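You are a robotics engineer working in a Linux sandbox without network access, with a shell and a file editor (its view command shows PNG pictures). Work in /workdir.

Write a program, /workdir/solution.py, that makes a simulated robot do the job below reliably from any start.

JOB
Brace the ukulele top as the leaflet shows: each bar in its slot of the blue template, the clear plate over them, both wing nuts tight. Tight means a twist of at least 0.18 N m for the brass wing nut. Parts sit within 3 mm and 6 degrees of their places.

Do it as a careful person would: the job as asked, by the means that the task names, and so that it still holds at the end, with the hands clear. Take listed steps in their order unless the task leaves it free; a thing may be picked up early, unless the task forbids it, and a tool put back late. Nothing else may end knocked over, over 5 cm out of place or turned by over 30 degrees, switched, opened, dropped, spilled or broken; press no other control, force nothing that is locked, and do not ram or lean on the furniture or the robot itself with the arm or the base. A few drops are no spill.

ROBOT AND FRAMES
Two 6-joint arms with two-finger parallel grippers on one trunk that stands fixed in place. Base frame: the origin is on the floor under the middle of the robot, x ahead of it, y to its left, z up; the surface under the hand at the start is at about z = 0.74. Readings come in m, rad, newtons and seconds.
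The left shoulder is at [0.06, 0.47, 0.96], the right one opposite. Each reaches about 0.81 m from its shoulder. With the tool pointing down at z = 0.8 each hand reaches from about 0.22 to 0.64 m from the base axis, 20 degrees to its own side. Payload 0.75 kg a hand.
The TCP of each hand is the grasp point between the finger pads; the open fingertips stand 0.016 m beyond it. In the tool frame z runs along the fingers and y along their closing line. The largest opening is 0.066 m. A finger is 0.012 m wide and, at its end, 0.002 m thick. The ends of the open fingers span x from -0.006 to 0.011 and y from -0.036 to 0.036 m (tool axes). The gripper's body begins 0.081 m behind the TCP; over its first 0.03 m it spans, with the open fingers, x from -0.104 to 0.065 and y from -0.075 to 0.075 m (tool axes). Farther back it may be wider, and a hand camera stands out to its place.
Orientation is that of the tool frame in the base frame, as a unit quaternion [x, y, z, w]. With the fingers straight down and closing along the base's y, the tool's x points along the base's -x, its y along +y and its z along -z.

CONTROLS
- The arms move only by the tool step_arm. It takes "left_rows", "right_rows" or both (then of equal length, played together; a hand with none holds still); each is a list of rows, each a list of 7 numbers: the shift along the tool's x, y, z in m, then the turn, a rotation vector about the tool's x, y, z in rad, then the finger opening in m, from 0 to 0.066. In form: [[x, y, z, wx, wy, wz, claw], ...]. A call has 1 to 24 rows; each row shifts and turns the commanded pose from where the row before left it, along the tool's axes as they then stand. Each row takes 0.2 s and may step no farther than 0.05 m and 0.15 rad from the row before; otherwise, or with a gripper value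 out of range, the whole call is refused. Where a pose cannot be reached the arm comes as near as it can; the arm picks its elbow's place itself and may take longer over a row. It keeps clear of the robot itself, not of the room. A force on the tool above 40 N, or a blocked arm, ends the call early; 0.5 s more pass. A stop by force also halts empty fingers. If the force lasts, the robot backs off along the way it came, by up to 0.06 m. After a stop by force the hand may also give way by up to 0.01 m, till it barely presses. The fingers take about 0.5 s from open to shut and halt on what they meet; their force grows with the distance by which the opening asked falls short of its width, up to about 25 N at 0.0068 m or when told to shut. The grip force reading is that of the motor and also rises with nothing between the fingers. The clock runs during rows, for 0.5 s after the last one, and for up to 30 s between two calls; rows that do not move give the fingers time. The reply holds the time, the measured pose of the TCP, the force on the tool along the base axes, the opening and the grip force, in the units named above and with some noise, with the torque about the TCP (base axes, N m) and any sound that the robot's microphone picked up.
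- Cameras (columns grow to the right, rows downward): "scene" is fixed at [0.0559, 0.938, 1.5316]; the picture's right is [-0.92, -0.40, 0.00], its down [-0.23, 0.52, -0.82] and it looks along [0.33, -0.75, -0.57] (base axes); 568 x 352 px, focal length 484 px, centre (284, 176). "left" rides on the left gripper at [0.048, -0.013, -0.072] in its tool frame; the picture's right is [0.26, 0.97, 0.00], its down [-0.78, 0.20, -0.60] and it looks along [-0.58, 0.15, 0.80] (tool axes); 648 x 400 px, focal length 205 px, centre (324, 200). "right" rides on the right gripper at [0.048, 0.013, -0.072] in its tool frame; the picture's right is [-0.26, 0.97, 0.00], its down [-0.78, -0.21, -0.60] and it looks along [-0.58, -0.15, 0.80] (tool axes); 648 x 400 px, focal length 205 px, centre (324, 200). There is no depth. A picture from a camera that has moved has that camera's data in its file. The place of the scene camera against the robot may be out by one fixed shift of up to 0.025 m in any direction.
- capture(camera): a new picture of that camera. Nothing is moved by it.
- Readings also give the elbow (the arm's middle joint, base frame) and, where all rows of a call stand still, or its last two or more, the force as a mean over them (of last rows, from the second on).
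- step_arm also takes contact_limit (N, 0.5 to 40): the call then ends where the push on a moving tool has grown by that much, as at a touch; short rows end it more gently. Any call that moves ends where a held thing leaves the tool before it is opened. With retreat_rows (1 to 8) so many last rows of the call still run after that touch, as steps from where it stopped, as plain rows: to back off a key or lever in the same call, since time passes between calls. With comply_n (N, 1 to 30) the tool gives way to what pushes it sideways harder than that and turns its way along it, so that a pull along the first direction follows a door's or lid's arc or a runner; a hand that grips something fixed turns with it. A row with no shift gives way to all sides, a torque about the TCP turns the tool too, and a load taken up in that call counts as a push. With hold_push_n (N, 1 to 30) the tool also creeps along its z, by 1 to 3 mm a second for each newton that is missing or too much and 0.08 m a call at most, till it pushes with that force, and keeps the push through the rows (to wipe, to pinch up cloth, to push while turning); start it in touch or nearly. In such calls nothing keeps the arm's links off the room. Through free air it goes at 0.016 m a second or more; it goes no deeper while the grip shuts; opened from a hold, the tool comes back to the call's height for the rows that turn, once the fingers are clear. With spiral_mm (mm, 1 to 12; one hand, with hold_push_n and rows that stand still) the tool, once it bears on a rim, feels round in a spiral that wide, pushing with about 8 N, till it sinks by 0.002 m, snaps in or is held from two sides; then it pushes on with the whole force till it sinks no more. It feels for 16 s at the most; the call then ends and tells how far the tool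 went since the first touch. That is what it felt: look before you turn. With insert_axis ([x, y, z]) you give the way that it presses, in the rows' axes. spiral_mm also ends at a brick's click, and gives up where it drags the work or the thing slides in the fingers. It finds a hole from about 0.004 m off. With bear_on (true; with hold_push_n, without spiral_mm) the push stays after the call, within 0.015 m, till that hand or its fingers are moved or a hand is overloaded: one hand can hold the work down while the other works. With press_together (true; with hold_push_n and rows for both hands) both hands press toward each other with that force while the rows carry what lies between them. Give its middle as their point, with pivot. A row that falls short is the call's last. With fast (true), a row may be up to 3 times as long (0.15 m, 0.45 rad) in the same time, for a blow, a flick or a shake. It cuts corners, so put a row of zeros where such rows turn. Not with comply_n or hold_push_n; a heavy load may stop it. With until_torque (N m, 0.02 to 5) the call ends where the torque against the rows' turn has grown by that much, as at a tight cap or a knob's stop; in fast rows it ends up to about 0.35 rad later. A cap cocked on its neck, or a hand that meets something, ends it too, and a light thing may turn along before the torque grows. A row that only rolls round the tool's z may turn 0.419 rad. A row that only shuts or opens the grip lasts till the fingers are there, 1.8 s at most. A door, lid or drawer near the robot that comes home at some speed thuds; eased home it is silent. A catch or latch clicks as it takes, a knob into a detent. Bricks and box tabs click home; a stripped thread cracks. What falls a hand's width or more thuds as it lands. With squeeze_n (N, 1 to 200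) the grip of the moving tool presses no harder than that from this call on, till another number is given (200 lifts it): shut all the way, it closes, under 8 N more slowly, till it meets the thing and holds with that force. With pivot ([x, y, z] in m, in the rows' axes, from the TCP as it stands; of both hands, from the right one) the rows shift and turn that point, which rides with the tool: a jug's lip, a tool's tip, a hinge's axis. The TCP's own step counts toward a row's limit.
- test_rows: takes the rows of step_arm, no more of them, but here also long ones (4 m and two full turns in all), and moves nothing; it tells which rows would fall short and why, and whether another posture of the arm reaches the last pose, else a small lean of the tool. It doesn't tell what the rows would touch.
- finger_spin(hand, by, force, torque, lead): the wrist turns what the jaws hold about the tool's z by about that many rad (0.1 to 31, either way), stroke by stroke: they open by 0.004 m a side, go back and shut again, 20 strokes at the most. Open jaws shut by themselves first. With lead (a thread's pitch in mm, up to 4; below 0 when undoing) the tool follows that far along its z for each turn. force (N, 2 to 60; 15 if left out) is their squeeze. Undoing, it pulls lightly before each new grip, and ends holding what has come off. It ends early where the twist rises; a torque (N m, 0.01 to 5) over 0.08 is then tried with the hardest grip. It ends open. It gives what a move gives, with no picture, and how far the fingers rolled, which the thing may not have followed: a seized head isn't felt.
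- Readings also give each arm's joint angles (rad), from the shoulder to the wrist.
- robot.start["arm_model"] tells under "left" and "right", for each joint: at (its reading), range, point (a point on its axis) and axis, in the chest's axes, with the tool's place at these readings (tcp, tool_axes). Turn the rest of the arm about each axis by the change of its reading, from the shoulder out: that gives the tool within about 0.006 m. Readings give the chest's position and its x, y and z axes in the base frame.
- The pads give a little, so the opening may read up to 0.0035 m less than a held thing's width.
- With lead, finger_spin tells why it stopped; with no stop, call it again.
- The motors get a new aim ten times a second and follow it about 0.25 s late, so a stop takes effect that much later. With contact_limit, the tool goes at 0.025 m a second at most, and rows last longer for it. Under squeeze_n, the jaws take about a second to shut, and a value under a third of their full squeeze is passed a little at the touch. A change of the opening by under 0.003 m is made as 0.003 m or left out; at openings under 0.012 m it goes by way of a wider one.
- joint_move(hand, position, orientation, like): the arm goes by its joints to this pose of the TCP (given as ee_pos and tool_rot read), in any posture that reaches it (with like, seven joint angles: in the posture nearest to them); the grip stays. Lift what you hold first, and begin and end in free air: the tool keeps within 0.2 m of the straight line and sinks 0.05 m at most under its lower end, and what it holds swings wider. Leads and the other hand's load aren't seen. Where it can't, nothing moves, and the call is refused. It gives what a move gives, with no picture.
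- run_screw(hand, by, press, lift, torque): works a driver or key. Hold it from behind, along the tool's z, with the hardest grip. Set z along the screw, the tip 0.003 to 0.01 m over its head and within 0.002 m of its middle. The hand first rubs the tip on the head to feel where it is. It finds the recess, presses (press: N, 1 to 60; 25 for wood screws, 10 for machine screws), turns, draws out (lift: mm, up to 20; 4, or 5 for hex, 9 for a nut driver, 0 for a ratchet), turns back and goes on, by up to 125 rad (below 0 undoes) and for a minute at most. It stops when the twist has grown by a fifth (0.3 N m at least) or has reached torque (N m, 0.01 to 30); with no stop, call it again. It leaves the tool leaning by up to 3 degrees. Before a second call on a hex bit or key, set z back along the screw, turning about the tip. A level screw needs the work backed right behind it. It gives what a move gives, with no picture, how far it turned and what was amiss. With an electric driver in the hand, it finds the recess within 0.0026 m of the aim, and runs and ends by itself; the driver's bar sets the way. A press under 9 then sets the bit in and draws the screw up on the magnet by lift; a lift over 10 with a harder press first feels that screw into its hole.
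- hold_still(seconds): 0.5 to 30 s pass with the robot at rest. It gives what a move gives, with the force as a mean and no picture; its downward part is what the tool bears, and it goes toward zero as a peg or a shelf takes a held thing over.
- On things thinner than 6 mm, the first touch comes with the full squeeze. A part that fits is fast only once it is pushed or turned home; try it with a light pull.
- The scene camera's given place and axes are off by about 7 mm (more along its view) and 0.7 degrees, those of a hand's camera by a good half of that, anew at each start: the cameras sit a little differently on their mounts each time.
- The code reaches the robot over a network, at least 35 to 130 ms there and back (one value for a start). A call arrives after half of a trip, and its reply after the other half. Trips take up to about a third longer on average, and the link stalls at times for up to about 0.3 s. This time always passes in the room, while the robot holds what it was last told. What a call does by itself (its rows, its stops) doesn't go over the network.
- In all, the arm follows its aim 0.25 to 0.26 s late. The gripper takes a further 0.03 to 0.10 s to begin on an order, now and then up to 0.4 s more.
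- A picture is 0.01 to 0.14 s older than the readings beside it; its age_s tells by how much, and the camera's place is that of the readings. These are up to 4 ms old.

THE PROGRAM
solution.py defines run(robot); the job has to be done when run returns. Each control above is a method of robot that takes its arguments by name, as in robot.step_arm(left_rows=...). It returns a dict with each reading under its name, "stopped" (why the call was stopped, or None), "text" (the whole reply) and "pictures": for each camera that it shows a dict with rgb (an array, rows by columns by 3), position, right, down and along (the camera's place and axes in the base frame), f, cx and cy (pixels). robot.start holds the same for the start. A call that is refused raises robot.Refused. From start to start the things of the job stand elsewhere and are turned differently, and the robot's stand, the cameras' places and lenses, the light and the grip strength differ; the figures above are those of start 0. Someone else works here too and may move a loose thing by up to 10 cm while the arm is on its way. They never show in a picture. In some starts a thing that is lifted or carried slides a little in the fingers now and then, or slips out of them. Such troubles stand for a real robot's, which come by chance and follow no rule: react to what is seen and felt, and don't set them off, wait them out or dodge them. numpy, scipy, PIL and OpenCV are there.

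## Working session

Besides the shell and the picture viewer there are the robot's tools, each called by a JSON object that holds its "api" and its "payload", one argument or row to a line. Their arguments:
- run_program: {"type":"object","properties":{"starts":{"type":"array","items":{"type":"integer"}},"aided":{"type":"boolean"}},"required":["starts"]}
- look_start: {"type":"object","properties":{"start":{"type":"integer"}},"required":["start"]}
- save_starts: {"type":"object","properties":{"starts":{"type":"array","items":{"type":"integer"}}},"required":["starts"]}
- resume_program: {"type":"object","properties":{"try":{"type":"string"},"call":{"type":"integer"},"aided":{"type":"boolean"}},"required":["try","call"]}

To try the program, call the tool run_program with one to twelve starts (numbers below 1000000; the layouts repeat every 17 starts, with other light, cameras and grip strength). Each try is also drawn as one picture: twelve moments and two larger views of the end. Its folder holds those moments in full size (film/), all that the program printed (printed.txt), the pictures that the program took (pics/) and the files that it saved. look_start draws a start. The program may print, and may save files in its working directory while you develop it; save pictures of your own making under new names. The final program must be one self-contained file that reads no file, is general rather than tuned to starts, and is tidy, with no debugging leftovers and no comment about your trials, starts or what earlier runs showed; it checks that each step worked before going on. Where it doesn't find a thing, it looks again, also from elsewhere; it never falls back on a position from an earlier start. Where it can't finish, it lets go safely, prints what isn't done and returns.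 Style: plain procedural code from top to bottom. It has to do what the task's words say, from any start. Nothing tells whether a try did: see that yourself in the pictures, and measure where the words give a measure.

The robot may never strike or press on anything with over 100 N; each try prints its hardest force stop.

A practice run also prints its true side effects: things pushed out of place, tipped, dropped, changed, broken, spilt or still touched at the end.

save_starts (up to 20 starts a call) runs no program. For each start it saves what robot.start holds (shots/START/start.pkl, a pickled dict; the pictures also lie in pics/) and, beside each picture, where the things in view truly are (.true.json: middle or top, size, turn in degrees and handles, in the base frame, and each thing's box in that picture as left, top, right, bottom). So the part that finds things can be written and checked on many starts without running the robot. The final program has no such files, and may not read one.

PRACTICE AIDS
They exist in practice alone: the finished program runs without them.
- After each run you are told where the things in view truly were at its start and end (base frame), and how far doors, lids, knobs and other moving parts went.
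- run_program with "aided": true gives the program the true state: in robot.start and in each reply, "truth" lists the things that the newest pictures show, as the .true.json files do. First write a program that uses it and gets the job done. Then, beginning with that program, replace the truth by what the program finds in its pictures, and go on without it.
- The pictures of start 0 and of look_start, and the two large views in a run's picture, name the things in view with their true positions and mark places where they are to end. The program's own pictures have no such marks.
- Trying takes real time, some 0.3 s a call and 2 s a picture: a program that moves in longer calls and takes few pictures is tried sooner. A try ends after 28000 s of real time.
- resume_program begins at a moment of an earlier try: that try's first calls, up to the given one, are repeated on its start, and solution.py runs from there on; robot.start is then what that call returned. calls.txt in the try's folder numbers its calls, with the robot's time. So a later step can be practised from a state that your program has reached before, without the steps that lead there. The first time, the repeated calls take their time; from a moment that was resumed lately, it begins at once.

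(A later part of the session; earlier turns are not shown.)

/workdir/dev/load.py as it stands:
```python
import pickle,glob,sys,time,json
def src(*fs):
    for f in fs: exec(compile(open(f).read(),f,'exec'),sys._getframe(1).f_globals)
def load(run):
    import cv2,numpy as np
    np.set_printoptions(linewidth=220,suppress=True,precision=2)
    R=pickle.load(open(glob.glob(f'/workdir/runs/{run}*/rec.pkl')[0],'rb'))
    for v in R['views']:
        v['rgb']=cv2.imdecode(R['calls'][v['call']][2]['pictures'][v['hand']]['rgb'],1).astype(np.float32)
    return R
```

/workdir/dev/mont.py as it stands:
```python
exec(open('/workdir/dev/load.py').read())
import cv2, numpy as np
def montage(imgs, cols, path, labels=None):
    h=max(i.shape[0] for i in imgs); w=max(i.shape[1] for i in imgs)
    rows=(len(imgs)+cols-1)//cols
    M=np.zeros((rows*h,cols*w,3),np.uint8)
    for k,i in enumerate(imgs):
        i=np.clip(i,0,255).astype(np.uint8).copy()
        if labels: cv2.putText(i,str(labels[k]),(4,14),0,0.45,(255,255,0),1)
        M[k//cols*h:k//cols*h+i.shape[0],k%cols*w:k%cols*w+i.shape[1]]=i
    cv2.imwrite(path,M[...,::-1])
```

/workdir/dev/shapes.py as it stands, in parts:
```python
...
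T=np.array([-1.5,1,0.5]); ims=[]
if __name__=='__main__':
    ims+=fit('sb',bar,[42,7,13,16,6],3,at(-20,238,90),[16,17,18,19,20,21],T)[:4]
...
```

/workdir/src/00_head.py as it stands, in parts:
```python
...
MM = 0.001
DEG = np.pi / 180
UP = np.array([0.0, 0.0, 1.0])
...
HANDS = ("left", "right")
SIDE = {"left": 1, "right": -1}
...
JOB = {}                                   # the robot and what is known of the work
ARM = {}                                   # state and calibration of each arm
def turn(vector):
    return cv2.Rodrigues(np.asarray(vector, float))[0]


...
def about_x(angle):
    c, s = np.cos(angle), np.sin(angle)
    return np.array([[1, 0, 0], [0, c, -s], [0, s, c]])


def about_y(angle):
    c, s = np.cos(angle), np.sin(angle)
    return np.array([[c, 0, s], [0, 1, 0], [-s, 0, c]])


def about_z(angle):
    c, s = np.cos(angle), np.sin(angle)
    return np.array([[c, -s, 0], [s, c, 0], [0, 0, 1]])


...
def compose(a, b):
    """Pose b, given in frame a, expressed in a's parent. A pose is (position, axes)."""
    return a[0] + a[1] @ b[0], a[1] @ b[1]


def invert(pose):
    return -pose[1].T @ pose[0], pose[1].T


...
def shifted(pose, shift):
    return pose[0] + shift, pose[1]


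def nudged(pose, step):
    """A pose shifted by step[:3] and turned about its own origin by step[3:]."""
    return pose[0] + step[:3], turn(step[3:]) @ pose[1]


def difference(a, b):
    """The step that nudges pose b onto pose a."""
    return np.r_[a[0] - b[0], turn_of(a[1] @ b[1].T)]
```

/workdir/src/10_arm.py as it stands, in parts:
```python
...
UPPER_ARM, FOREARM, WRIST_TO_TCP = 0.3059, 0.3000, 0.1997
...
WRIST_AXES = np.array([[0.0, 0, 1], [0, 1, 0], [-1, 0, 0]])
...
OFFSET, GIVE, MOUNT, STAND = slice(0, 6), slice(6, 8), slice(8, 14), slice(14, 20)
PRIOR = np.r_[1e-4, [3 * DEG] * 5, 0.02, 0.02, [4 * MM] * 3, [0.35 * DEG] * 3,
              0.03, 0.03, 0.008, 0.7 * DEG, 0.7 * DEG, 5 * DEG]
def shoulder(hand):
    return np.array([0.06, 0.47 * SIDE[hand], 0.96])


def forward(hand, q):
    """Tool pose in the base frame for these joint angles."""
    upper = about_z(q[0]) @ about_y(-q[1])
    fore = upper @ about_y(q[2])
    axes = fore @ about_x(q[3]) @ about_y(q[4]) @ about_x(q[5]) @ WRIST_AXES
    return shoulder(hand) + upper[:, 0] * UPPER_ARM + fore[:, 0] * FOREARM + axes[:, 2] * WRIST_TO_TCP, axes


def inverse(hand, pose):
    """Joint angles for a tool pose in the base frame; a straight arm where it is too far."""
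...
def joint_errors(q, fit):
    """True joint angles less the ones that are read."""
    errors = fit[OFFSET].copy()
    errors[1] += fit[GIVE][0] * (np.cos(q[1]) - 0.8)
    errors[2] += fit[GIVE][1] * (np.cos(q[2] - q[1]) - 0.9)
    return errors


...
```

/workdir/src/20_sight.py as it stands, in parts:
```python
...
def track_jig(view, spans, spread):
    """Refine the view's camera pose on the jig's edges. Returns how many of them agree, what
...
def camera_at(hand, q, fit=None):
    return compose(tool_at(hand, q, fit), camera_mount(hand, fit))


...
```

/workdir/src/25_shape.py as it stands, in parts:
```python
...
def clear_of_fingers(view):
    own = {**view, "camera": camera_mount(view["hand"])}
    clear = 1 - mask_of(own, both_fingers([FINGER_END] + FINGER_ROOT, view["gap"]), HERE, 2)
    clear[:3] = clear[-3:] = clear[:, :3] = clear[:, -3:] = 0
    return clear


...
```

{"api": "run_program", "payload": {
  "starts": [1,2,4,5,6,7,9,11,13,14,16,8],
  "aided": true
}}

```text
start 1: the program ran to its end; ended at 176 s after 76 calls; force stops 0; side effects: none; picture: runs/010_start1/film.png
truly, at the start (base frame, m): long cross bar middle [0.668, 0.223, 0.753], turned -90.0 degrees; short cross bar middle [0.623, 0.223, 0.753], turned -90.0 degrees; long brace middle [0.578, 0.223, 0.753], turned -90.0 degrees; long brace middle [0.533, 0.223, 0.753], turned -90.0 degrees; long brace middle [0.467, 0.199, 0.753], turned 180.0 degrees; short brace middle [0.435, 0.258, 0.753], turned 9.0 degrees; short brace middle [0.361, 0.283, 0.753], turned -136.0 degrees; clear clamping plate middle [0.638, -0.015, 0.76], turned -90.0 degrees; brass wing nut middle [0.587, -0.278, 0.746], turned -24.0 degrees; brass wing nut middle [0.389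, -0.248, 0.755], turned 15.0 degrees; bracing jig middle [0.463, -0.015, 0.777], turned -90.0 degrees; fret wax bottle middle [0.433, 0.325, 0.766], turned -90.0 degrees; green job board middle [0.523, 0.015, 0.743], turned -90.0 degrees; fretboard oil bottle middle [0.508, 0.325, 0.78], turned -90.0 degrees; string cleaner bottle middle [0.578, 0.325, 0.782], turned -90.0 degrees; guitar polish bottle middle [0.653, 0.325, 0.79], turned -90.0 degrees
truly, at the end (base frame, m): long cross bar middle [0.668, 0.223, 0.753], turned -90.0 degrees; short cross bar middle [0.623, 0.223, 0.753], turned -90.0 degrees; long brace middle [0.578, 0.223, 0.753], turned -90.0 degrees; long brace middle [0.533, 0.223, 0.753], turned -90.0 degrees; long brace middle [0.467, 0.199, 0.753], turned 180.0 degrees; short brace middle [0.435, 0.258, 0.753], turned 9.0 degrees; short brace middle [0.361, 0.283, 0.753], turned -136.0 degrees; clear clamping plate middle [0.638, -0.015, 0.76], turned -90.0 degrees; brass wing nut middle [0.389, -0.248, 0.755], turned 15.0 degrees; fret wax bottle middle [0.433, 0.325, 0.766], turned -90.0 degrees; fretboard oil bottle middle [0.508, 0.325, 0.78], turned -90.0 degrees; black foam pad middle [0.574, 0.571, 0.851]; wooden care kit middle [0.498, -0.4, 0.755], turned -90.0 degrees; string cleaner bottle middle [0.578, 0.325, 0.782], turned -90.0 degrees; guitar polish bottle middle [0.653, 0.325, 0.79], turned -90.0 degrees

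start 2: the program ran to its end; ended at 162 s after 69 calls; force stops 0; side effects: none; picture: runs/010_start2/film.png
truly, at the start (base frame, m): long cross bar middle [0.454, 0.329, 0.753], turned -89.0 degrees; short cross bar middle [0.63, 0.304, 0.753], turned 83.0 degrees; long brace middle [0.555, 0.361, 0.753], turned -179.0 degrees; long brace middle [0.569, 0.397, 0.743], turned -4.0 degrees; long brace middle [0.488, 0.323, 0.753], turned -90.0 degrees; short brace middle [0.365, 0.376, 0.753], turned -54.0 degrees; short brace middle [0.403, 0.342, 0.753], turned 85.0 degrees; clear clamping plate middle [0.638, 0.085, 0.76], turned -90.0 degrees; brass wing nut middle [0.64, -0.134, 0.755], turned 95.0 degrees; brass wing nut middle [0.412, -0.13, 0.755], turned -48.0 degrees; fret wax bottle middle [0.433, 0.425, 0.766], turned -90.0 degrees; bracing jig middle [0.463, 0.085, 0.777], turned -90.0 degrees; fretboard oil bottle middle [0.508, 0.425, 0.78], turned -90.0 degrees; green job board middle [0.523, 0.115, 0.743], turned -90.0 degrees; string cleaner bottle middle [0.578, 0.425, 0.782], turned -90.0 degrees; guitar polish bottle middle [0.653, 0.425, 0.79], turned -90.0 degrees
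truly, at the end (base frame, m): long cross bar middle [0.454, 0.329, 0.753], turned -89.0 degrees; short cross bar middle [0.63, 0.304, 0.753], turned 83.0 degrees; long brace middle [0.555, 0.361, 0.753], turned -179.0 degrees; long brace middle [0.569, 0.397, 0.743], turned -4.0 degrees; long brace middle [0.488, 0.323, 0.753], turned -90.0 degrees; short brace middle [0.365, 0.376, 0.753], turned -54.0 degrees; short brace middle [0.403, 0.342, 0.753], turned 85.0 degrees; clear clamping plate middle [0.638, 0.085, 0.76], turned -90.0 degrees; brass wing nut middle [0.64, -0.134, 0.755], turned 95.0 degrees; brass wing nut middle [0.412, -0.13, 0.755], turned -48.0 degrees; fret wax bottle middle [0.433, 0.425, 0.766], turned -90.0 degrees; fretboard oil bottle middle [0.508, 0.425, 0.78], turned -90.0 degrees; string cleaner bottle middle [0.578, 0.425, 0.782], turned -90.0 degrees; wooden care kit middle [0.498, -0.3, 0.755], turned -90.0 degrees; black foam pad middle [0.574, 0.671, 0.851]; guitar polish bottle middle [0.653, 0.425, 0.79], turned -90.0 degrees

start 4: the program ran to its end; ended at 154 s after 69 calls; force stops 0; side effects: none; picture: runs/010_start4/film.png
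truly, at the start (base frame, m): long cross bar middle [0.618, 0.123, 0.753], turned -90.0 degrees; short cross bar middle [0.664, 0.175, 0.744], turned 76.0 degrees; long brace middle [0.522, 0.15, 0.753], turned 101.0 degrees; long brace middle [0.483, 0.123, 0.753], turned -90.0 degrees; long brace middle [0.31, 0.179, 0.753], turned 110.0 degrees; short brace middle [0.393, 0.123, 0.753], turned -90.0 degrees; short brace middle [0.352, 0.113, 0.753], turned -100.0 degrees; clear clamping plate middle [0.588, -0.115, 0.76], turned -90.0 degrees; brass wing nut middle [0.362, -0.309, 0.755], turned 21.0 degrees; brass wing nut middle [0.478, -0.339, 0.755], turned 27.0 degrees; bracing jig middle [0.413, -0.115, 0.777], turned -90.0 degrees; fret wax bottle middle [0.383, 0.225, 0.766], turned -90.0 degrees; fretboard oil bottle middle [0.458, 0.225, 0.78], turned -90.0 degrees; green job board middle [0.473, -0.085, 0.743], turned -90.0 degrees; string cleaner bottle middle [0.528, 0.225, 0.782], turned -90.0 degrees; guitar polish bottle middle [0.603, 0.225, 0.79], turned -90.0 degrees
truly, at the end (base frame, m): long cross bar middle [0.618, 0.123, 0.753], turned -90.0 degrees; short cross bar middle [0.664, 0.175, 0.744], turned 76.0 degrees; long brace middle [0.522, 0.15, 0.753], turned 101.0 degrees; long brace middle [0.483, 0.123, 0.753], turned -90.0 degrees; long brace middle [0.31, 0.179, 0.753], turned 110.0 degrees; short brace middle [0.393, 0.123, 0.753], turned -90.0 degrees; short brace middle [0.352, 0.113, 0.753], turned -100.0 degrees; clear clamping plate middle [0.588, -0.115, 0.76], turned -90.0 degrees; brass wing nut middle [0.362, -0.309, 0.755], turned 21.0 degrees; brass wing nut middle [0.478, -0.339, 0.755], turned 27.0 degrees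; black foam pad middle [0.524, 0.471, 0.851]; wooden care kit middle [0.448, -0.5, 0.755], turned -90.0 degrees; fret wax bottle middle [0.383, 0.225, 0.766], turned -90.0 degrees; fretboard oil bottle middle [0.458, 0.225, 0.78], turned -90.0 degrees; string cleaner bottle middle [0.528, 0.225, 0.782], turned -90.0 degrees; bracing jig middle [0.413, -0.115, 0.777], turned -90.0 degrees

start 5: the program ran to its end; ended at 183 s after 79 calls; force stops 0; side effects: none; picture: runs/010_start5/film.png
truly, at the start (base frame, m): long cross bar middle [0.618, 0.223, 0.753], turned -90.0 degrees; short cross bar middle [0.436, 0.214, 0.753], turned 86.0 degrees; long brace middle [0.547, 0.219, 0.753], turned 28.0 degrees; long brace middle [0.483, 0.223, 0.753], turned -90.0 degrees; long brace middle [0.392, 0.241, 0.753], turned 109.0 degrees; short brace middle [0.308, 0.294, 0.751], turned 75.0 degrees; short brace middle [0.288, -0.021, 0.746], turned -83.0 degrees; clear clamping plate middle [0.588, -0.015, 0.76], turned -90.0 degrees; brass wing nut middle [0.343, -0.213, 0.755], turned -33.0 degrees; brass wing nut middle [0.47, -0.277, 0.746], turned -179.0 degrees; bracing jig middle [0.413, -0.015, 0.777], turned -90.0 degrees; fret wax bottle middle [0.383, 0.325, 0.766], turned -90.0 degrees; green job board middle [0.473, 0.015, 0.743], turned -90.0 degrees; fretboard oil bottle middle [0.458, 0.325, 0.78], turned -90.0 degrees; string cleaner bottle middle [0.528, 0.325, 0.782], turned -90.0 degrees; guitar polish bottle middle [0.603, 0.325, 0.79], turned -90.0 degrees
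truly, at the end (base frame, m): long cross bar middle [0.618, 0.223, 0.753], turned -90.0 degrees; short cross bar middle [0.436, 0.214, 0.753], turned 86.0 degrees; long brace middle [0.547, 0.219, 0.753], turned 28.0 degrees; long brace middle [0.483, 0.223, 0.753], turned -90.0 degrees; long brace middle [0.392, 0.241, 0.753], turned 109.0 degrees; short brace middle [0.308, 0.294, 0.751], turned 75.0 degrees; clear clamping plate middle [0.588, -0.015, 0.76], turned -90.0 degrees; brass wing nut middle [0.343, -0.213, 0.755], turned -33.0 degrees; brass wing nut middle [0.47, -0.277, 0.746], turned -179.0 degrees; fret wax bottle middle [0.383, 0.325, 0.766], turned -90.0 degrees; wooden care kit middle [0.448, -0.4, 0.755], turned -90.0 degrees; fretboard oil bottle middle [0.458, 0.325, 0.78], turned -90.0 degrees; string cleaner bottle middle [0.528, 0.325, 0.782], turned -90.0 degrees; guitar polish bottle middle [0.603, 0.325, 0.79], turned -90.0 degrees

start 6: the program ran to its end; ended at 185 s after 82 calls; force stops 0; side effects: none; picture: runs/010_start6/film.png
truly, at the start (base frame, m): long cross bar middle [0.518, 0.273, 0.753], turned -90.0 degrees; short cross bar middle [0.473, 0.273, 0.753], turned -90.0 degrees; long brace middle [0.456, 0.34, 0.747], turned 180.0 degrees; long brace middle [0.383, 0.273, 0.753], turned -90.0 degrees; long brace middle [0.295, 0.317, 0.753], turned 173.0 degrees; short brace middle [0.442, 0.233, 0.753], turned -86.0 degrees; clear clamping plate middle [0.488, 0.035, 0.76], turned -90.0 degrees; brass wing nut middle [0.299, -0.226, 0.746], turned -176.0 degrees; brass wing nut middle [0.246, -0.188, 0.755], turned 54.0 degrees; bracing jig middle [0.313, 0.035, 0.777], turned -90.0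 degrees; green job board middle [0.373, 0.065, 0.743], turned -90.0 degrees; string cleaner bottle middle [0.428, 0.375, 0.782], turned -90.0 degrees; black foam pad middle [0.424, 0.621, 0.851]; guitar polish bottle middle [0.503, 0.375, 0.79], turned -90.0 degrees; fretboard oil bottle middle [0.358, 0.375, 0.78], turned -90.0 degrees; bracing leaflet middle [0.653, 0.065, 0.873], turned -90.0 degrees
truly, at the end (base frame, m): long cross bar middle [0.518, 0.273, 0.753], turned -90.0 degrees; short cross bar middle [0.473, 0.273, 0.753], turned -90.0 degrees; long brace middle [0.456, 0.34, 0.747], turned 180.0 degrees; long brace middle [0.383, 0.273, 0.753], turned -90.0 degrees; long brace middle [0.295, 0.317, 0.753], turned 173.0 degrees; short brace middle [0.221, 0.249, 0.753], turned -108.0 degrees; short brace middle [0.442, 0.233, 0.753], turned -86.0 degrees; clear clamping plate middle [0.488, 0.035, 0.76], turned -90.0 degrees; brass wing nut middle [0.299, -0.226, 0.746], turned -176.0 degrees; brass wing nut middle [0.246, -0.188, 0.755], turned 54.0 degrees; fret wax bottle middle [0.283, 0.375, 0.766], turned -90.0 degrees; fretboard oil bottle middle [0.358, 0.375, 0.78], turned -90.0 degrees; string cleaner bottle middle [0.428, 0.375, 0.782], turned -90.0 degrees; wooden care kit middle [0.348, -0.35, 0.755], turned -90.0 degrees; black foam pad middle [0.424, 0.621, 0.851]; guitar polish bottle middle [0.503, 0.375, 0.79], turned -90.0 degrees

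start 7: the program ran to its end; ended at 186 s after 81 calls; force stops 0; side effects: none; picture: runs/010_start7/film.png
truly, at the start (base frame, m): long cross bar middle [0.618, 0.223, 0.753], turned -90.0 degrees; short cross bar middle [0.409, 0.223, 0.753], turned 162.0 degrees; long brace middle [0.528, 0.223, 0.753], turned -90.0 degrees; long brace middle [0.474, 0.234, 0.753], turned 88.0 degrees; long brace middle [0.281, 0.237, 0.746], turned 105.0 degrees; short brace middle [0.379, 0.17, 0.753], turned 11.0 degrees; short brace middle [0.411, 0.263, 0.753], turned -173.0 degrees; clear clamping plate middle [0.588, -0.015, 0.76], turned -90.0 degrees; brass wing nut middle [0.582, -0.247, 0.755], turned -74.0 degrees; bracing jig middle [0.413, -0.015, 0.777], turned -90.0 degrees; green job board middle [0.473, 0.015, 0.743], turned -90.0 degrees; fret wax bottle middle [0.383, 0.325, 0.766], turned -90.0 degrees; fretboard oil bottle middle [0.458, 0.325, 0.78], turned -90.0 degrees; string cleaner bottle middle [0.528, 0.325, 0.782], turned -90.0 degrees; guitar polish bottle middle [0.603, 0.325, 0.79], turned -90.0 degrees; black foam pad middle [0.524, 0.571, 0.851]
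truly, at the end (base frame, m): long cross bar middle [0.618, 0.223, 0.753], turned -90.0 degrees; short cross bar middle [0.409, 0.223, 0.753], turned 162.0 degrees; long brace middle [0.528, 0.223, 0.753], turned -90.0 degrees; long brace middle [0.474, 0.234, 0.753], turned 88.0 degrees; long brace middle [0.281, 0.237, 0.746], turned 105.0 degrees; short brace middle [0.379, 0.17, 0.753], turned 11.0 degrees; short brace middle [0.411, 0.263, 0.753], turned -173.0 degrees; clear clamping plate middle [0.588, -0.015, 0.76], turned -90.0 degrees; brass wing nut middle [0.427, -0.214, 0.755], turned 43.0 degrees; brass wing nut middle [0.582, -0.247, 0.755], turned -74.0 degrees; fret wax bottle middle [0.383, 0.325, 0.766], turned -90.0 degrees; black foam pad middle [0.524, 0.571, 0.851]; fretboard oil bottle middle [0.458, 0.325, 0.78], turned -90.0 degrees; wooden care kit middle [0.448, -0.4, 0.755], turned -90.0 degrees; string cleaner bottle middle [0.528, 0.325, 0.782], turned -90.0 degrees; guitar polish bottle middle [0.603, 0.325, 0.79], turned -90.0 degrees

start 9: the program ran to its end; ended at 158 s after 68 calls; force stops 0; side effects: none; picture: runs/010_start9/film.png
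truly, at the start (base frame, m): long cross bar middle [0.668, 0.323, 0.753], turned -90.0 degrees; short cross bar middle [0.623, 0.323, 0.753], turned -90.0 degrees; long brace middle [0.578, 0.323, 0.753], turned -90.0 degrees; long brace middle [0.533, 0.323, 0.753], turned -90.0 degrees; long brace middle [0.471, 0.339, 0.753], turned 89.0 degrees; short brace middle [0.342, 0.367, 0.75], turned 52.0 degrees; short brace middle [0.339, 0.283, 0.746], turned -92.0 degrees; clear clamping plate middle [0.638, 0.085, 0.76], turned -90.0 degrees; brass wing nut middle [0.639, -0.174, 0.746], turned 180.0 degrees; brass wing nut middle [0.431, -0.144, 0.755], turned 136.0 degrees; fretboard oil bottle middle [0.508, 0.425, 0.78], turned -90.0 degrees; fret wax bottle middle [0.433, 0.425, 0.766], turned -90.0 degrees; string cleaner bottle middle [0.578, 0.425, 0.782], turned -90.0 degrees; bracing jig middle [0.463, 0.085, 0.777], turned -90.0 degrees; guitar polish bottle middle [0.653, 0.425, 0.79], turned -90.0 degrees; green job board middle [0.523, 0.115, 0.743], turned -90.0 degrees
truly, at the end (base frame, m): long cross bar middle [0.668, 0.323, 0.753], turned -90.0 degrees; short cross bar middle [0.623, 0.323, 0.753], turned -90.0 degrees; long brace middle [0.578, 0.323, 0.753], turned -90.0 degrees; long brace middle [0.533, 0.323, 0.753], turned -90.0 degrees; long brace middle [0.471, 0.339, 0.753], turned 89.0 degrees; short brace middle [0.342, 0.367, 0.75], turned 52.0 degrees; short brace middle [0.339, 0.283, 0.746], turned -92.0 degrees; clear clamping plate middle [0.638, 0.085, 0.76], turned -90.0 degrees; brass wing nut middle [0.639, -0.174, 0.746], turned 180.0 degrees; brass wing nut middle [0.431, -0.144, 0.755], turned 136.0 degrees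; fret wax bottle middle [0.433, 0.425, 0.766], turned -90.0 degrees; fretboard oil bottle middle [0.508, 0.425, 0.78], turned -90.0 degrees; wooden care kit middle [0.498, -0.3, 0.755], turned -90.0 degrees; string cleaner bottle middle [0.578, 0.425, 0.782], turned -90.0 degrees; black foam pad middle [0.574, 0.671, 0.851]

start 11: the program ran to its end; ended at 164 s after 70 calls; force stops 0; side effects: none; picture: runs/010_start11/film.png
truly, at the start (base frame, m): long cross bar middle [0.665, 0.292, 0.744], turned -179.0 degrees; short cross bar middle [0.623, 0.223, 0.753], turned -90.0 degrees; long brace middle [0.578, 0.223, 0.753], turned -90.0 degrees; long brace middle [0.533, 0.223, 0.753], turned -90.0 degrees; long brace middle [0.495, 0.246, 0.753], turned 96.0 degrees; short brace middle [0.436, 0.214, 0.753], turned -139.0 degrees; short brace middle [0.357, 0.283, 0.753], turned -160.0 degrees; clear clamping plate middle [0.638, -0.015, 0.76], turned -90.0 degrees; brass wing nut middle [0.494, -0.232, 0.755], turned -160.0 degrees; brass wing nut middle [0.594, -0.243, 0.755], turned -155.0 degrees; bracing jig middle [0.463, -0.015, 0.777], turned -90.0 degrees; green job board middle [0.523, 0.015, 0.743], turned -90.0 degrees; fret wax bottle middle [0.433, 0.325, 0.766], turned -90.0 degrees; fretboard oil bottle middle [0.508, 0.325, 0.78], turned -90.0 degrees; string cleaner bottle middle [0.578, 0.325, 0.782], turned -90.0 degrees; guitar polish bottle middle [0.653, 0.325, 0.79], turned -90.0 degrees
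truly, at the end (base frame, m): long cross bar middle [0.665, 0.292, 0.744], turned -179.0 degrees; short cross bar middle [0.623, 0.223, 0.753], turned -90.0 degrees; long brace middle [0.578, 0.223, 0.753], turned -90.0 degrees; long brace middle [0.533, 0.223, 0.753], turned -90.0 degrees; long brace middle [0.495, 0.246, 0.753], turned 96.0 degrees; short brace middle [0.436, 0.214, 0.753], turned -139.0 degrees; short brace middle [0.357, 0.283, 0.753], turned -160.0 degrees; clear clamping plate middle [0.638, -0.015, 0.76], turned -90.0 degrees; brass wing nut middle [0.594, -0.243, 0.755], turned -155.0 degrees; fret wax bottle middle [0.433, 0.325, 0.766], turned -90.0 degrees; wooden care kit middle [0.498, -0.4, 0.755], turned -90.0 degrees; fretboard oil bottle middle [0.508, 0.325, 0.78], turned -90.0 degrees; black foam pad middle [0.574, 0.571, 0.851]; string cleaner bottle middle [0.578, 0.325, 0.782], turned -90.0 degrees

start 13: the program ran to its end; ended at 184 s after 82 calls; force stops 0; side effects: none; picture: runs/010_start13/film.png
truly, at the start (base frame, m): long cross bar middle [0.568, 0.223, 0.753], turned -90.0 degrees; short cross bar middle [0.457, 0.232, 0.753], turned 86.0 degrees; long brace middle [0.617, 0.313, 0.746], turned -67.0 degrees; long brace middle [0.416, 0.206, 0.753], turned 92.0 degrees; long brace middle [0.388, 0.223, 0.753], turned -90.0 degrees; short brace middle [0.321, 0.265, 0.753], turned 121.0 degrees; clear clamping plate middle [0.538, -0.015, 0.76], turned -90.0 degrees; brass wing nut middle [0.335, -0.275, 0.746], turned 0.0 degrees; brass wing nut middle [0.273, -0.267, 0.747], turned -1.0 degrees; bracing jig middle [0.363, -0.015, 0.777], turned -90.0 degrees; green job board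 middle [0.423, 0.015, 0.743], turned -90.0 degrees; fretboard oil bottle middle [0.408, 0.325, 0.78], turned -90.0 degrees; string cleaner bottle middle [0.478, 0.325, 0.782], turned -90.0 degrees; fret wax bottle middle [0.333, 0.325, 0.766], turned -90.0 degrees; guitar polish bottle middle [0.553, 0.325, 0.79], turned -90.0 degrees; black foam pad middle [0.474, 0.571, 0.851]
truly, at the end (base frame, m): long cross bar middle [0.568, 0.223, 0.753], turned -90.0 degrees; short cross bar middle [0.457, 0.232, 0.753], turned 86.0 degrees; long brace middle [0.617, 0.313, 0.746], turned -67.0 degrees; long brace middle [0.416, 0.206, 0.753], turned 92.0 degrees; long brace middle [0.388, 0.223, 0.753], turned -90.0 degrees; short brace middle [0.321, 0.265, 0.753], turned 121.0 degrees; short brace middle [0.27, 0.239, 0.753], turned 14.0 degrees; clear clamping plate middle [0.538, -0.015, 0.76], turned -90.0 degrees; brass wing nut middle [0.335, -0.275, 0.746], turned 0.0 degrees; brass wing nut middle [0.273, -0.267, 0.747], turned -1.0 degrees; fret wax bottle middle [0.333, 0.325, 0.766], turned -90.0 degrees; fretboard oil bottle middle [0.408, 0.325, 0.78], turned -90.0 degrees; black foam pad middle [0.474, 0.571, 0.851]; wooden care kit middle [0.398, -0.4, 0.755], turned -90.0 degrees; string cleaner bottle middle [0.478, 0.325, 0.782], turned -90.0 degrees; guitar polish bottle middle [0.553, 0.325, 0.79], turned -90.0 degrees

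start 14: the program ran to its end; ended at 167 s after 74 calls; force stops 0; side effects: none; picture: runs/010_start14/film.png
truly, at the start (base frame, m): long cross bar middle [0.618, 0.323, 0.753], turned -90.0 degrees; short cross bar middle [0.573, 0.323, 0.753], turned -90.0 degrees; long brace middle [0.528, 0.323, 0.753], turned -90.0 degrees; long brace middle [0.483, 0.323, 0.753], turned -90.0 degrees; long brace middle [0.438, 0.323, 0.753], turned -90.0 degrees; short brace middle [0.393, 0.364, 0.753], turned 166.0 degrees; short brace middle [0.297, 0.364, 0.751], turned -161.0 degrees; clear clamping plate middle [0.588, 0.085, 0.76], turned -90.0 degrees; brass wing nut middle [0.614, -0.17, 0.747], turned -174.0 degrees; brass wing nut middle [0.336, -0.15, 0.755], turned -21.0 degrees; bracing jig middle [0.413, 0.085, 0.777], turned -90.0 degrees; fret wax bottle middle [0.383, 0.425, 0.766], turned -90.0 degrees; green job board middle [0.473, 0.115, 0.743], turned -90.0 degrees; fretboard oil bottle middle [0.458, 0.425, 0.78], turned -90.0 degrees; string cleaner bottle middle [0.528, 0.425, 0.782], turned -90.0 degrees; guitar polish bottle middle [0.603, 0.425, 0.79], turned -90.0 degrees
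truly, at the end (base frame, m): long cross bar middle [0.618, 0.323, 0.753], turned -90.0 degrees; short cross bar middle [0.573, 0.323, 0.753], turned -90.0 degrees; long brace middle [0.528, 0.323, 0.753], turned -90.0 degrees; long brace middle [0.483, 0.323, 0.753], turned -90.0 degrees; long brace middle [0.438, 0.323, 0.753], turned -90.0 degrees; short brace middle [0.393, 0.364, 0.753], turned 166.0 degrees; short brace middle [0.297, 0.364, 0.751], turned -161.0 degrees; clear clamping plate middle [0.588, 0.085, 0.76], turned -90.0 degrees; brass wing nut middle [0.614, -0.17, 0.747], turned -174.0 degrees; brass wing nut middle [0.336, -0.15, 0.755], turned -21.0 degrees; fret wax bottle middle [0.383, 0.425, 0.766], turned -90.0 degrees; fretboard oil bottle middle [0.458, 0.425, 0.78], turned -90.0 degrees; string cleaner bottle middle [0.528, 0.425, 0.782], turned -90.0 degrees; wooden care kit middle [0.448, -0.3, 0.755], turned -90.0 degrees; black foam pad middle [0.524, 0.671, 0.851]; guitar polish bottle middle [0.603, 0.425, 0.79], turned -90.0 degrees

start 16: the program ran to its end; ended at 151 s after 69 calls; force stops 0; side effects: none; picture: runs/010_start16/film.png
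truly, at the start (base frame, m): long cross bar middle [0.668, 0.323, 0.753], turned -90.0 degrees; short cross bar middle [0.623, 0.323, 0.753], turned -90.0 degrees; long brace middle [0.578, 0.323, 0.753], turned -90.0 degrees; long brace middle [0.556, 0.346, 0.753], turned -92.0 degrees; long brace middle [0.488, 0.323, 0.753], turned -90.0 degrees; short brace middle [0.389, 0.366, 0.753], turned 134.0 degrees; short brace middle [0.351, 0.325, 0.752], turned 166.0 degrees; clear clamping plate middle [0.638, 0.085, 0.76], turned -90.0 degrees; brass wing nut middle [0.602, -0.169, 0.747], turned -176.0 degrees; brass wing nut middle [0.384, -0.149, 0.755], turned -73.0 degrees; bracing jig middle [0.463, 0.085, 0.777], turned -90.0 degrees; fret wax bottle middle [0.433, 0.425, 0.766], turned -90.0 degrees; fretboard oil bottle middle [0.508, 0.425, 0.78], turned -90.0 degrees; green job board middle [0.523, 0.115, 0.743], turned -90.0 degrees; string cleaner bottle middle [0.578, 0.425, 0.782], turned -90.0 degrees; black foam pad middle [0.574, 0.671, 0.851]
truly, at the end (base frame, m): long cross bar middle [0.668, 0.323, 0.753], turned -90.0 degrees; short cross bar middle [0.623, 0.323, 0.753], turned -90.0 degrees; long brace middle [0.578, 0.323, 0.753], turned -90.0 degrees; long brace middle [0.556, 0.346, 0.753], turned -92.0 degrees; long brace middle [0.488, 0.323, 0.753], turned -90.0 degrees; short brace middle [0.389, 0.366, 0.753], turned 134.0 degrees; short brace middle [0.351, 0.325, 0.752], turned 166.0 degrees; clear clamping plate middle [0.638, 0.085, 0.76], turned -90.0 degrees; brass wing nut middle [0.384, -0.149, 0.755], turned -73.0 degrees; fret wax bottle middle [0.433, 0.425, 0.766], turned -90.0 degrees; fretboard oil bottle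 middle [0.508, 0.425, 0.78], turned -90.0 degrees; wooden care kit middle [0.498, -0.3, 0.755], turned -90.0 degrees; string cleaner bottle middle [0.578, 0.425, 0.782], turned -90.0 degrees; black foam pad middle [0.574, 0.671, 0.851]; guitar polish bottle middle [0.653, 0.425, 0.79], turned -90.0 degrees

start 8: the program ran to its end; ended at 180 s after 80 calls; force stops 0; side effects: none; picture: runs/010_start8/film.png
truly, at the start (base frame, m): long cross bar middle [0.568, 0.173, 0.753], turned -90.0 degrees; short cross bar middle [0.523, 0.173, 0.753], turned -90.0 degrees; long brace middle [0.494, 0.158, 0.753], turned 87.0 degrees; long brace middle [0.442, 0.188, 0.753], turned 79.0 degrees; long brace middle [0.388, 0.173, 0.753], turned -90.0 degrees; short brace middle [0.284, 0.223, 0.753], turned -163.0 degrees; short brace middle [0.343, 0.175, 0.753], turned 162.0 degrees; clear clamping plate middle [0.538, -0.065, 0.76], turned -90.0 degrees; brass wing nut middle [0.374, -0.275, 0.755], turned -136.0 degrees; brass wing nut middle [0.272, -0.315, 0.75], turned 68.0 degrees; fretboard oil bottle middle [0.408, 0.275, 0.78], turned -90.0 degrees; fret wax bottle middle [0.333, 0.275, 0.766], turned -90.0 degrees; string cleaner bottle middle [0.478, 0.275, 0.782], turned -90.0 degrees; guitar polish bottle middle [0.553, 0.275, 0.79], turned -90.0 degrees; bracing jig middle [0.363, -0.065, 0.777], turned -90.0 degrees; green job board middle [0.423, -0.035, 0.743], turned -90.0 degrees
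truly, at the end (base frame, m): long cross bar middle [0.568, 0.173, 0.753], turned -90.0 degrees; short cross bar middle [0.523, 0.173, 0.753], turned -90.0 degrees; long brace middle [0.494, 0.158, 0.753], turned 87.0 degrees; long brace middle [0.442, 0.188, 0.753], turned 79.0 degrees; long brace middle [0.388, 0.173, 0.753], turned -90.0 degrees; short brace middle [0.284, 0.223, 0.753], turned -163.0 degrees; short brace middle [0.343, 0.175, 0.753], turned 162.0 degrees; clear clamping plate middle [0.538, -0.065, 0.76], turned -90.0 degrees; brass wing nut middle [0.374, -0.275, 0.755], turned -136.0 degrees; brass wing nut middle [0.272, -0.315, 0.75], turned 68.0 degrees; fret wax bottle middle [0.333, 0.275, 0.766], turned -90.0 degrees; fretboard oil bottle middle [0.408, 0.275, 0.78], turned -90.0 degrees; wooden care kit middle [0.398, -0.45, 0.755], turned -90.0 degrees; string cleaner bottle middle [0.478, 0.275, 0.782], turned -90.0 degrees; guitar polish bottle middle [0.553, 0.275, 0.79], turned -90.0 degrees
```

```bash
cd /workdir; grep -h "real time" runs/010*/log.txt | tr '\n' ' '; ls -l --time-style=+%T runs/010*/log.txt | awk '{print $6}' | tr '\n' ' '; echo; cut -c1-200 runs/010_start5/log.txt | head -48; grep -h "TEXT\|STOP" runs/010*/log.txt | cut -c1-160 | sort | uniq | head; du -sh runs; df -h /workdir | tail -1
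```

```text
[76 176s] real time 292.435 cpu 31.6792 [70 164s] real time 276.7681 cpu 32.2749 [82 184s] real time 302.5155 cpu 30.793 [74 167s] real time 281.5911 cpu 33.1596 [69 151s] real time 262.2292 cpu 32.1221 [69 162s] real time 302.1754 cpu 32.9155 [69 154s] real time 297.3189 cpu 34.4861 [79 183s] real time 314.0121 cpu 32.7128 [82 185s] real time 327.9161 cpu 31.6853 [81 186s] real time 314.023 cpu 35.1923 [80 180s] real time 325.1866 cpu 33.8643 [68 158s] real time 267.0882 cpu 32.8811 12:06:43 12:07:18 12:06:51 12:07:23 12:07:03 12:06:01 12:05:56 12:06:58 12:06:26 12:07:55 12:06:24 12:06:17 
[2 8s] jm left [ -3.77   0.48 -13.25   5.12   2.3   -5.9 ]
[4 12s] jm right [  5.36   0.07 -11.82  -5.5    2.85   7.9 ]
[6 17s] calib right 273 0.62 [  -5.61   16.17    0.77   35.23   -5.64 -117.99] 1
[8 21s] calib right 333 0.75 [ -5.39  -0.59  -2.21  -6.59  -4.31 -12.28] 1
[10 25s] calib right 364 0.83 [-1.98 -0.3   0.52 -1.02 -9.32 -3.35] 1
[12 30s] calib right 266 0.59 [-1.11  0.23  0.46 -3.67 -0.19 -0.18] 1
[14 35s] calib right 303 0.75 [-1.9   0.51 -0.04 -2.91 -6.72 -1.61] 1
[16 40s] calib right 279 0.72 [-0.68  0.06 -0.86  3.09 -1.69 -0.1 ] 1
[18 44s] calib right 363 0.8 [ 1.46  0.84  0.98 -2.3   4.99  0.16] 1
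[20 49s] calib right 284 0.71 [-0.61  0.6   0.27  1.02 -0.12  1.76] 1
[20 49s] fit right [ -0.   -16.87  -0.07  40.77 -26.44 -10.     2.04 -10.06  -4.95  -0.03   8.09   2.11   6.03  -4.35 -10.32 -20.61  -7.56  -3.65  14.82  95.64]
[31 71s] appr right [  2.63   0.88   8.06  11.02 -13.82  -3.76] [-1.3  17.03  0.47 -1.87 -5.59  2.39] [ 1. -1.  1.  1. -1.  1.]
[32 73s] appr right [ 0.21  0.68  2.44  5.87 -2.3   5.39] [-1.56 21.15  1.5   0.12 -6.89 -2.72] [ 1. -1.  1.  1. -1.  1.]
[33 75s] appr right [ 0.9   1.15  1.02  6.67 -3.26 -3.82] [ -2.02  22.2    0.66   2.02 -10.3   -1.08] [ 1. -1.  1.  1. -1.  1.]
[34 77s] appr right [-0.83  0.23  0.44 -4.36  1.5  -2.05] [-0.36 21.65 -1.64  0.4  -5.48  2.81] [ 1. -1.  1.  1. -1.  1.]
[36 81s] appr right [ 2.21 -2.06  1.44 -0.66 -6.58  4.49] [-2.9  26.42  3.96 -3.9  -9.03 -2.11] [ 1. -1.  1.  1. -1.  1.]
[37 83s] appr right [-0.65  3.01  1.42  7.27 -2.09 -0.94] [-0.51 25.71 -1.12 -1.56 -9.89  0.47] [ 1. -1.  1.  1. -1.  1.]
[38 85s] appr right [-1.32 -0.02 -2.49 -0.12  4.22 -1.55] [  0.01  24.63   3.15   0.92 -13.2    1.55] [ 1. -1.  1.  1. -1.  1.]
[39 87s] appr right [-0.24 -1.03  0.28 -1.64 -1.15  1.85] [ -0.09  28.04   9.03  -0.57 -15.29   0.38] [ 1. -1.  1.  1. -1.  1.]
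[42 96s] calib left 338 0.84 [ -4.53  40.68   1.27 -99.83  62.36  -4.54] 1
[44 102s] calib left 201 0.77 [ 0.3   5.05 -1.35 -2.4  -7.18  8.43] 1
[46 109s] calib left 337 0.77 [-1.86  0.53 -1.68  2.19  0.02  3.39] 1
[48 114s] calib left 284 0.73 [  0.9    0.19   0.45  -3.21 -10.12  -3.07] 1
[50 120s] calib left 302 0.83 [  2.73  -1.92   4.94  -6.9  -11.26   6.5 ] 1
[52 127s] calib left 292 0.71 [-0.35  0.08  0.4  -0.04 -8.    0.51] 1
[54 131s] calib left 175 0.76 [-0.02  0.39 -0.41  6.29  3.81  5.37] 1
[56 136s] calib left 311 0.69 [ 2.41 -1.23  0.22  4.98  3.24 -4.47] 1
[56 136s] fit left [  0.   -31.86 -34.32 -77.5  -43.18 -55.94   9.18 -13.57   0.27  -3.04   0.22  -4.2    2.61  -0.83  -5.39 -44.72  -6.87   1.19   4.43  48.3 ]
[70 162s] appr left [  1.47  -4.29  12.73 -17.86 -11.73   2.26] [ -1.4   15.57 -11.4   -1.91   2.15  -2.84] [ 1. -1.  1.  1. -1.  1.]
[71 164s] appr left [  1.14  -2.48   4.01 -10.83  -6.37  -2.44] [ -1.79  17.89 -16.87  -3.46   0.73  -1.18] [ 1. -1.  1.  1. -1.  1.]
[72 166s] appr left [ 0.05 -0.8  -0.3  -2.67 -4.36 -1.82] [ -2.82  19.2  -13.4   -2.23  -4.98  -1.02] [ 1. -1.  1.  1. -1.  1.]
[73 168s] appr left [-1.87  0.6  -0.67  6.51  6.05  2.21] [ -4.06  18.06 -13.82  -2.57   1.03  -3.86] [ 1. -1.  1.  1. -1.  1.]
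[75 172s] appr left [ 0.9   1.64 -1.43 -1.91  1.   -0.29] [-1.02 18.42 -9.08 -4.2  -3.74 -0.03] [ 1. -1.  1.  1. -1.  1.]
[76 174s] appr left [-0.3   0.67 -0.49  0.72  0.79  2.41] [-0.65 19.15 -6.16 -4.25 -5.02 -1.45] [ 1. -1.  1.  1. -1.  1.]
[77 176s] appr left [ 0.97  0.07  1.22 -0.48 -4.29  2.23] [-0.37 20.44 -6.68 -2.05 -5.56 -3.61] [ 1. -1.  1.  1. -1.  1.]
[78 178s] appr left [-0.59 -0.9   0.35  0.87  3.8  -4.48] [ -1.25  18.14 -11.76  -3.76  -0.19  -0.53] [ 1. -1.  1.  1. -1.  1.]
[79 183s] real time 314.0121 cpu 32.7128
550M	runs
/dev/vda        252G  2.1G   80G   3% /
```

```bash
cd /workdir && cat > dev/all.py <<'EOF'
import os
os.environ['OMP_NUM_THREADS']='1'; os.environ['OPENBLAS_NUM_THREADS']='1'
exec(open('/workdir/dev/mont.py').read())
src(*sorted(glob.glob('/workdir/src/[0-8]*.py')))
def log(*a): print(*a)
def use(run):
    R=load(run+'/' if False else run); ARM.clear(); ARM.update(R['arm']); JOB.clear(); JOB.update(R['job']); return R
EOF
sed -i "s#glob.glob(f'/workdir/runs/{run}\*/rec.pkl')\[0\]#(glob.glob(f'/workdir/runs/{run}/rec.pkl')+glob.glob(f'/workdir/runs/{run}*/rec.pkl'))[0]#" dev/load.py
cat > dev/cal3.py <<'EOF'
exec(open('dev/all.py').read())
D=[]
for s in (1,2,4,5,6,7,9,11,13,14,16,8):
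    R=use(f'010_start{s}')
    for h in HANDS:
        S=[]; prev=None
        for v in R['views']:
            if v['hand']!=h: continue
            v['camera']=camera_at(h,v['q']); v['clear']=clear_of_fingers(v)
            a,sh,inf=track_jig(v,(6,4,3,2,2,2),(0.01,0.03))
            # last commanded direction
            if a>120 and sh>0.5: S.append(dict(q=v['q'],cam=v['camera'],inf=inf,tag=v['tag'],a=a,call=v['call']))
        for x in S:
            o=R['calls'][x['call']-1][2]; x['F']=np.r_[o[h+'_ft_force'],o[h+'_torque']]
            k=[i for i in range(x['call']-1) if R['calls'][i][0]=='step_arm']
            rows=R['calls'][x['call']-1][1][h+'_rows']; r=[r for r in rows if np.abs(r[:6]).max()>1e-6]
            if not r: r=[r for r in R['calls'][k[-1]][1][h+'_rows'] if np.abs(r[:6]).max()>1e-6]
            r=np.array(r[-1]); p=forward(h,x['q']); b=(p[0]-p[1]@r[:3],p[1]@turn(-r[3:6])); x['dir']=np.tanh((x['q']-inverse(h,b))/0.01)
        D.append(dict(s=s,h=h,S=S,arm={k:ARM[h][k] for k in('fit','mount','tips')},jig=JOB['jig']))
pickle.dump(D,open('dev/cal3.pkl','wb')); print([len(d['S']) for d in D])
EOF
time python3 dev/cal3.py
cat > dev/cal4.py <<'EOF'
exec(open('dev/all.py').read())
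D=pickle.load(open('dev/cal3.pkl','rb'))
names=['scale','tipz','tipx','L1','L2','L3','g1','g2','g4','g4t','g3','d0','d1','d2','d3','d4','d5','k0','k1','k2','k3','k4','k5']
def fwd(h,q,G):
    upper=about_z(q[0])@about_y(-q[1]); fore=upper@about_y(q[2]); ax=fore@about_x(q[3])@about_y(q[4])@about_x(q[5])@WRIST_AXES
    return shoulder(h)+upper[:,0]*(UPPER_ARM+G[3])+fore[:,0]*(FOREARM+G[4])+ax[:,2]*(WRIST_TO_TCP+G[5]),ax
def res(d,fit,G,raw=False):
    h=d['h']; out=[fit/PRIOR]; m=nudged(d['arm']['mount'],fit[MOUNT]); J=invert(nudged(d['jig'],fit[STAND])); E=[]
    for x in d['S']:
        q=x['q']; e=joint_errors(q,fit); ax=forward(h,q)[1]
        a4=(about_z(q[0])@about_y(q[2]-q[1])@about_x(q[3]))[:,1]; a3=(about_z(q[0])@about_y(q[2]-q[1]))[:,0]
        tq=np.cross(ax[:,2],-UP)
        e=e+np.array([0,G[6]*(np.cos(q[1])-.8),G[7]*(np.cos(q[2]-q[1])-.9),G[10]*tq@a3,G[8]*tq@a4+G[9]*np.tanh(tq@a4/0.1),0])+G[11:17]*x['dir']+G[17:23]*(q-[-SIDE[h]*.9,.8,1.2,0,1.2,0])
        cam=compose(compose(J,fwd(h,q+e,G)),m); seen=((x['cam'][0]-[0,0,.032])*(1+G[0])+[0,0,.032],x['cam'][1])
        if 'W' not in x: x['W']=np.linalg.cholesky(np.linalg.inv(6*np.linalg.inv(x['inf'])+np.diag(np.repeat([.35*MM,.06*DEG],3)**2))).T
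        df=difference(cam,seen); out.append(x['W']@df); E.append(df)
    seen,W=d['arm']['tips'][0]; out.append(W@difference(m,shifted(seen,np.array([G[2],0,G[1]]))))
    return np.array(E) if raw else np.concatenate(out)
def solve(free):
    G=np.zeros(len(names)); ix=[names.index(n) for n in free]; F=[d['arm']['fit'].copy() for d in D]
    for it in range(3):
        H=np.eye(len(ix))*1; g=np.zeros(len(ix)); keep=[]; tot=0;n=0
        for d,f in zip(D,F):
            r=res(d,f,G); w=(1+(r/2)**2)**-.25; tot+=(8*(np.sqrt(1+(r/2)**2)-1)).sum(); n+=len(r)-20
            A=np.array([(res(d,f+e,G)-r)/1e-7 for e in np.eye(20)*1e-7]).T*w[:,None]
            B=np.array([(res(d,f,G+np.eye(len(G))[i]*1e-7)-r)/1e-7 for i in ix]).reshape(len(ix),len(r)).T*w[:,None]; r=r*w
            P=np.linalg.pinv(A); Bp=B-A@(P@B); H+=Bp.T@Bp; g+=Bp.T@r; keep.append((P,B,r))
        st=-np.linalg.solve(H,g); G[ix]+=st
        for f,(P,B,r) in zip(F,keep): f-=P@(r+B@st)
    E=np.vstack([res(d,f,G,True) for d,f in zip(D,F)])
    print(round(tot),n,{k:f'{G[i]*1000:.1f}+-{s*1000:.1f}' for k,i,s in zip(free,ix,np.sqrt(np.diag(np.linalg.inv(H))))},'\n   rms',E.std(0)*1000,'mean fit',np.mean(F,0)[[1,2,4,6,7,8,10,16,17,18]]*1000,'sd',np.std(F,0)*1000)
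if __name__=='__main__':
    solve([]); solve(['scale','tipz','tipx']); solve(names)
EOF
time python3 dev/cal4.py
```

```text
[11, 9, 11, 10, 10, 9, 11, 10, 10, 9, 11, 8, 11, 9, 10, 10, 10, 9, 10, 10, 11, 10, 10, 9]
1460 1572 {} 
   rms [0.83900551 0.69973037 0.56289262 1.68362451 2.80186965 1.77490552] mean fit [ -3.33011325  -4.68461883  -7.26424476  -1.04301392 -19.35824955
   1.2978249   -1.68950394   0.89886241  -0.08280986  -0.78702727] sd [1.08351561e-04 8.14351689e+00 7.38754346e+00 3.86547659e+01
 2.48023623e+01 3.00454029e+01 2.56873419e+00 5.17282400e+00
 3.72125233e+00 2.47719556e+00 5.13584779e+00 3.32529365e+00
 3.17011277e+00 4.23719473e+00 1.40156867e+01 1.49101814e+01
 3.47345001e+00 5.54512976e+00 5.53378608e+00 3.50064877e+01]
767 1572 {'scale': '-9.7+-0.4', 'tipz': '0.2+-0.1', 'tipx': '0.1+-0.1'} 
   rms [0.45231856 0.43311146 0.52709943 1.43386533 2.38155608 1.67949546] mean fit [-1.87804092 -1.83655973 -5.47898943 -0.11331781 -1.54938258  0.83040314
 -1.32833573  1.74192501 -0.36679393  1.34536644] sd [1.07894666e-04 7.94112689e+00 8.03168002e+00 3.85181851e+01
 2.45367954e+01 3.01661453e+01 2.10809075e+00 3.72868554e+00
 3.69288109e+00 2.43890765e+00 5.12391385e+00 3.25089393e+00
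 3.16166119e+00 4.26039916e+00 1.40595245e+01 1.48572621e+01
 3.17403297e+00 4.20023842e+00 5.76077384e+00 3.50727638e+01]
748 1572 {'scale': '-14.5+-3.5', 'tipz': '1.7+-0.9', 'tipx': '-0.2+-0.2', 'L1': '-1.8+-1.2', 'L2': '-1.1+-1.1', 'L3': '-2.3+-1.0', 'g1': '3.8+-4.8', 'g2': '0.7+-6.4', 'g4': '0.7+-1.6', 'g4t': '-0.1+-0.4', 'g3': '-1.1+-1.9', 'd0': '-0.0+-0.1', 'd1': '0.0+-0.1', 'd2': '0.0+-0.2', 'd3': '0.1+-0.2', 'd4': '-0.1+-0.2', 'd5': '-0.1+-0.2', 'k0': '-0.5+-1.0', 'k1': '3.7+-2.3', 'k2': '1.1+-1.7', 'k3': '-1.1+-1.6', 'k4': '1.1+-1.1', 'k5': '-0.2+-0.1'} 
   rms [0.44621182 0.42769347 0.52745584 1.44125105 2.3130051  1.62392456] mean fit [-1.72379762e+00 -1.92934053e+00 -5.60049136e+00  5.32108287e-03
 -8.69701701e-03  5.95290165e-01  2.30451867e-01  2.30326815e+00
 -2.62151135e-01  1.44660945e+00] sd [1.07747134e-04 7.68600462e+00 7.83549558e+00 3.85329612e+01
 2.46392755e+01 3.02002065e+01 2.21211274e+00 3.84086653e+00
 3.68490233e+00 2.42724896e+00 5.11786521e+00 3.24262200e+00
 3.16980448e+00 4.24796458e+00 1.39661056e+01 1.50303120e+01
 3.10593575e+00 4.12966179e+00 5.64981917e+00 3.50696099e+01]
real	0m12.259s
user	0m11.512s
sys	0m0.521s

real	0m21.023s
user	0m20.933s
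sys	0m0.084s
```

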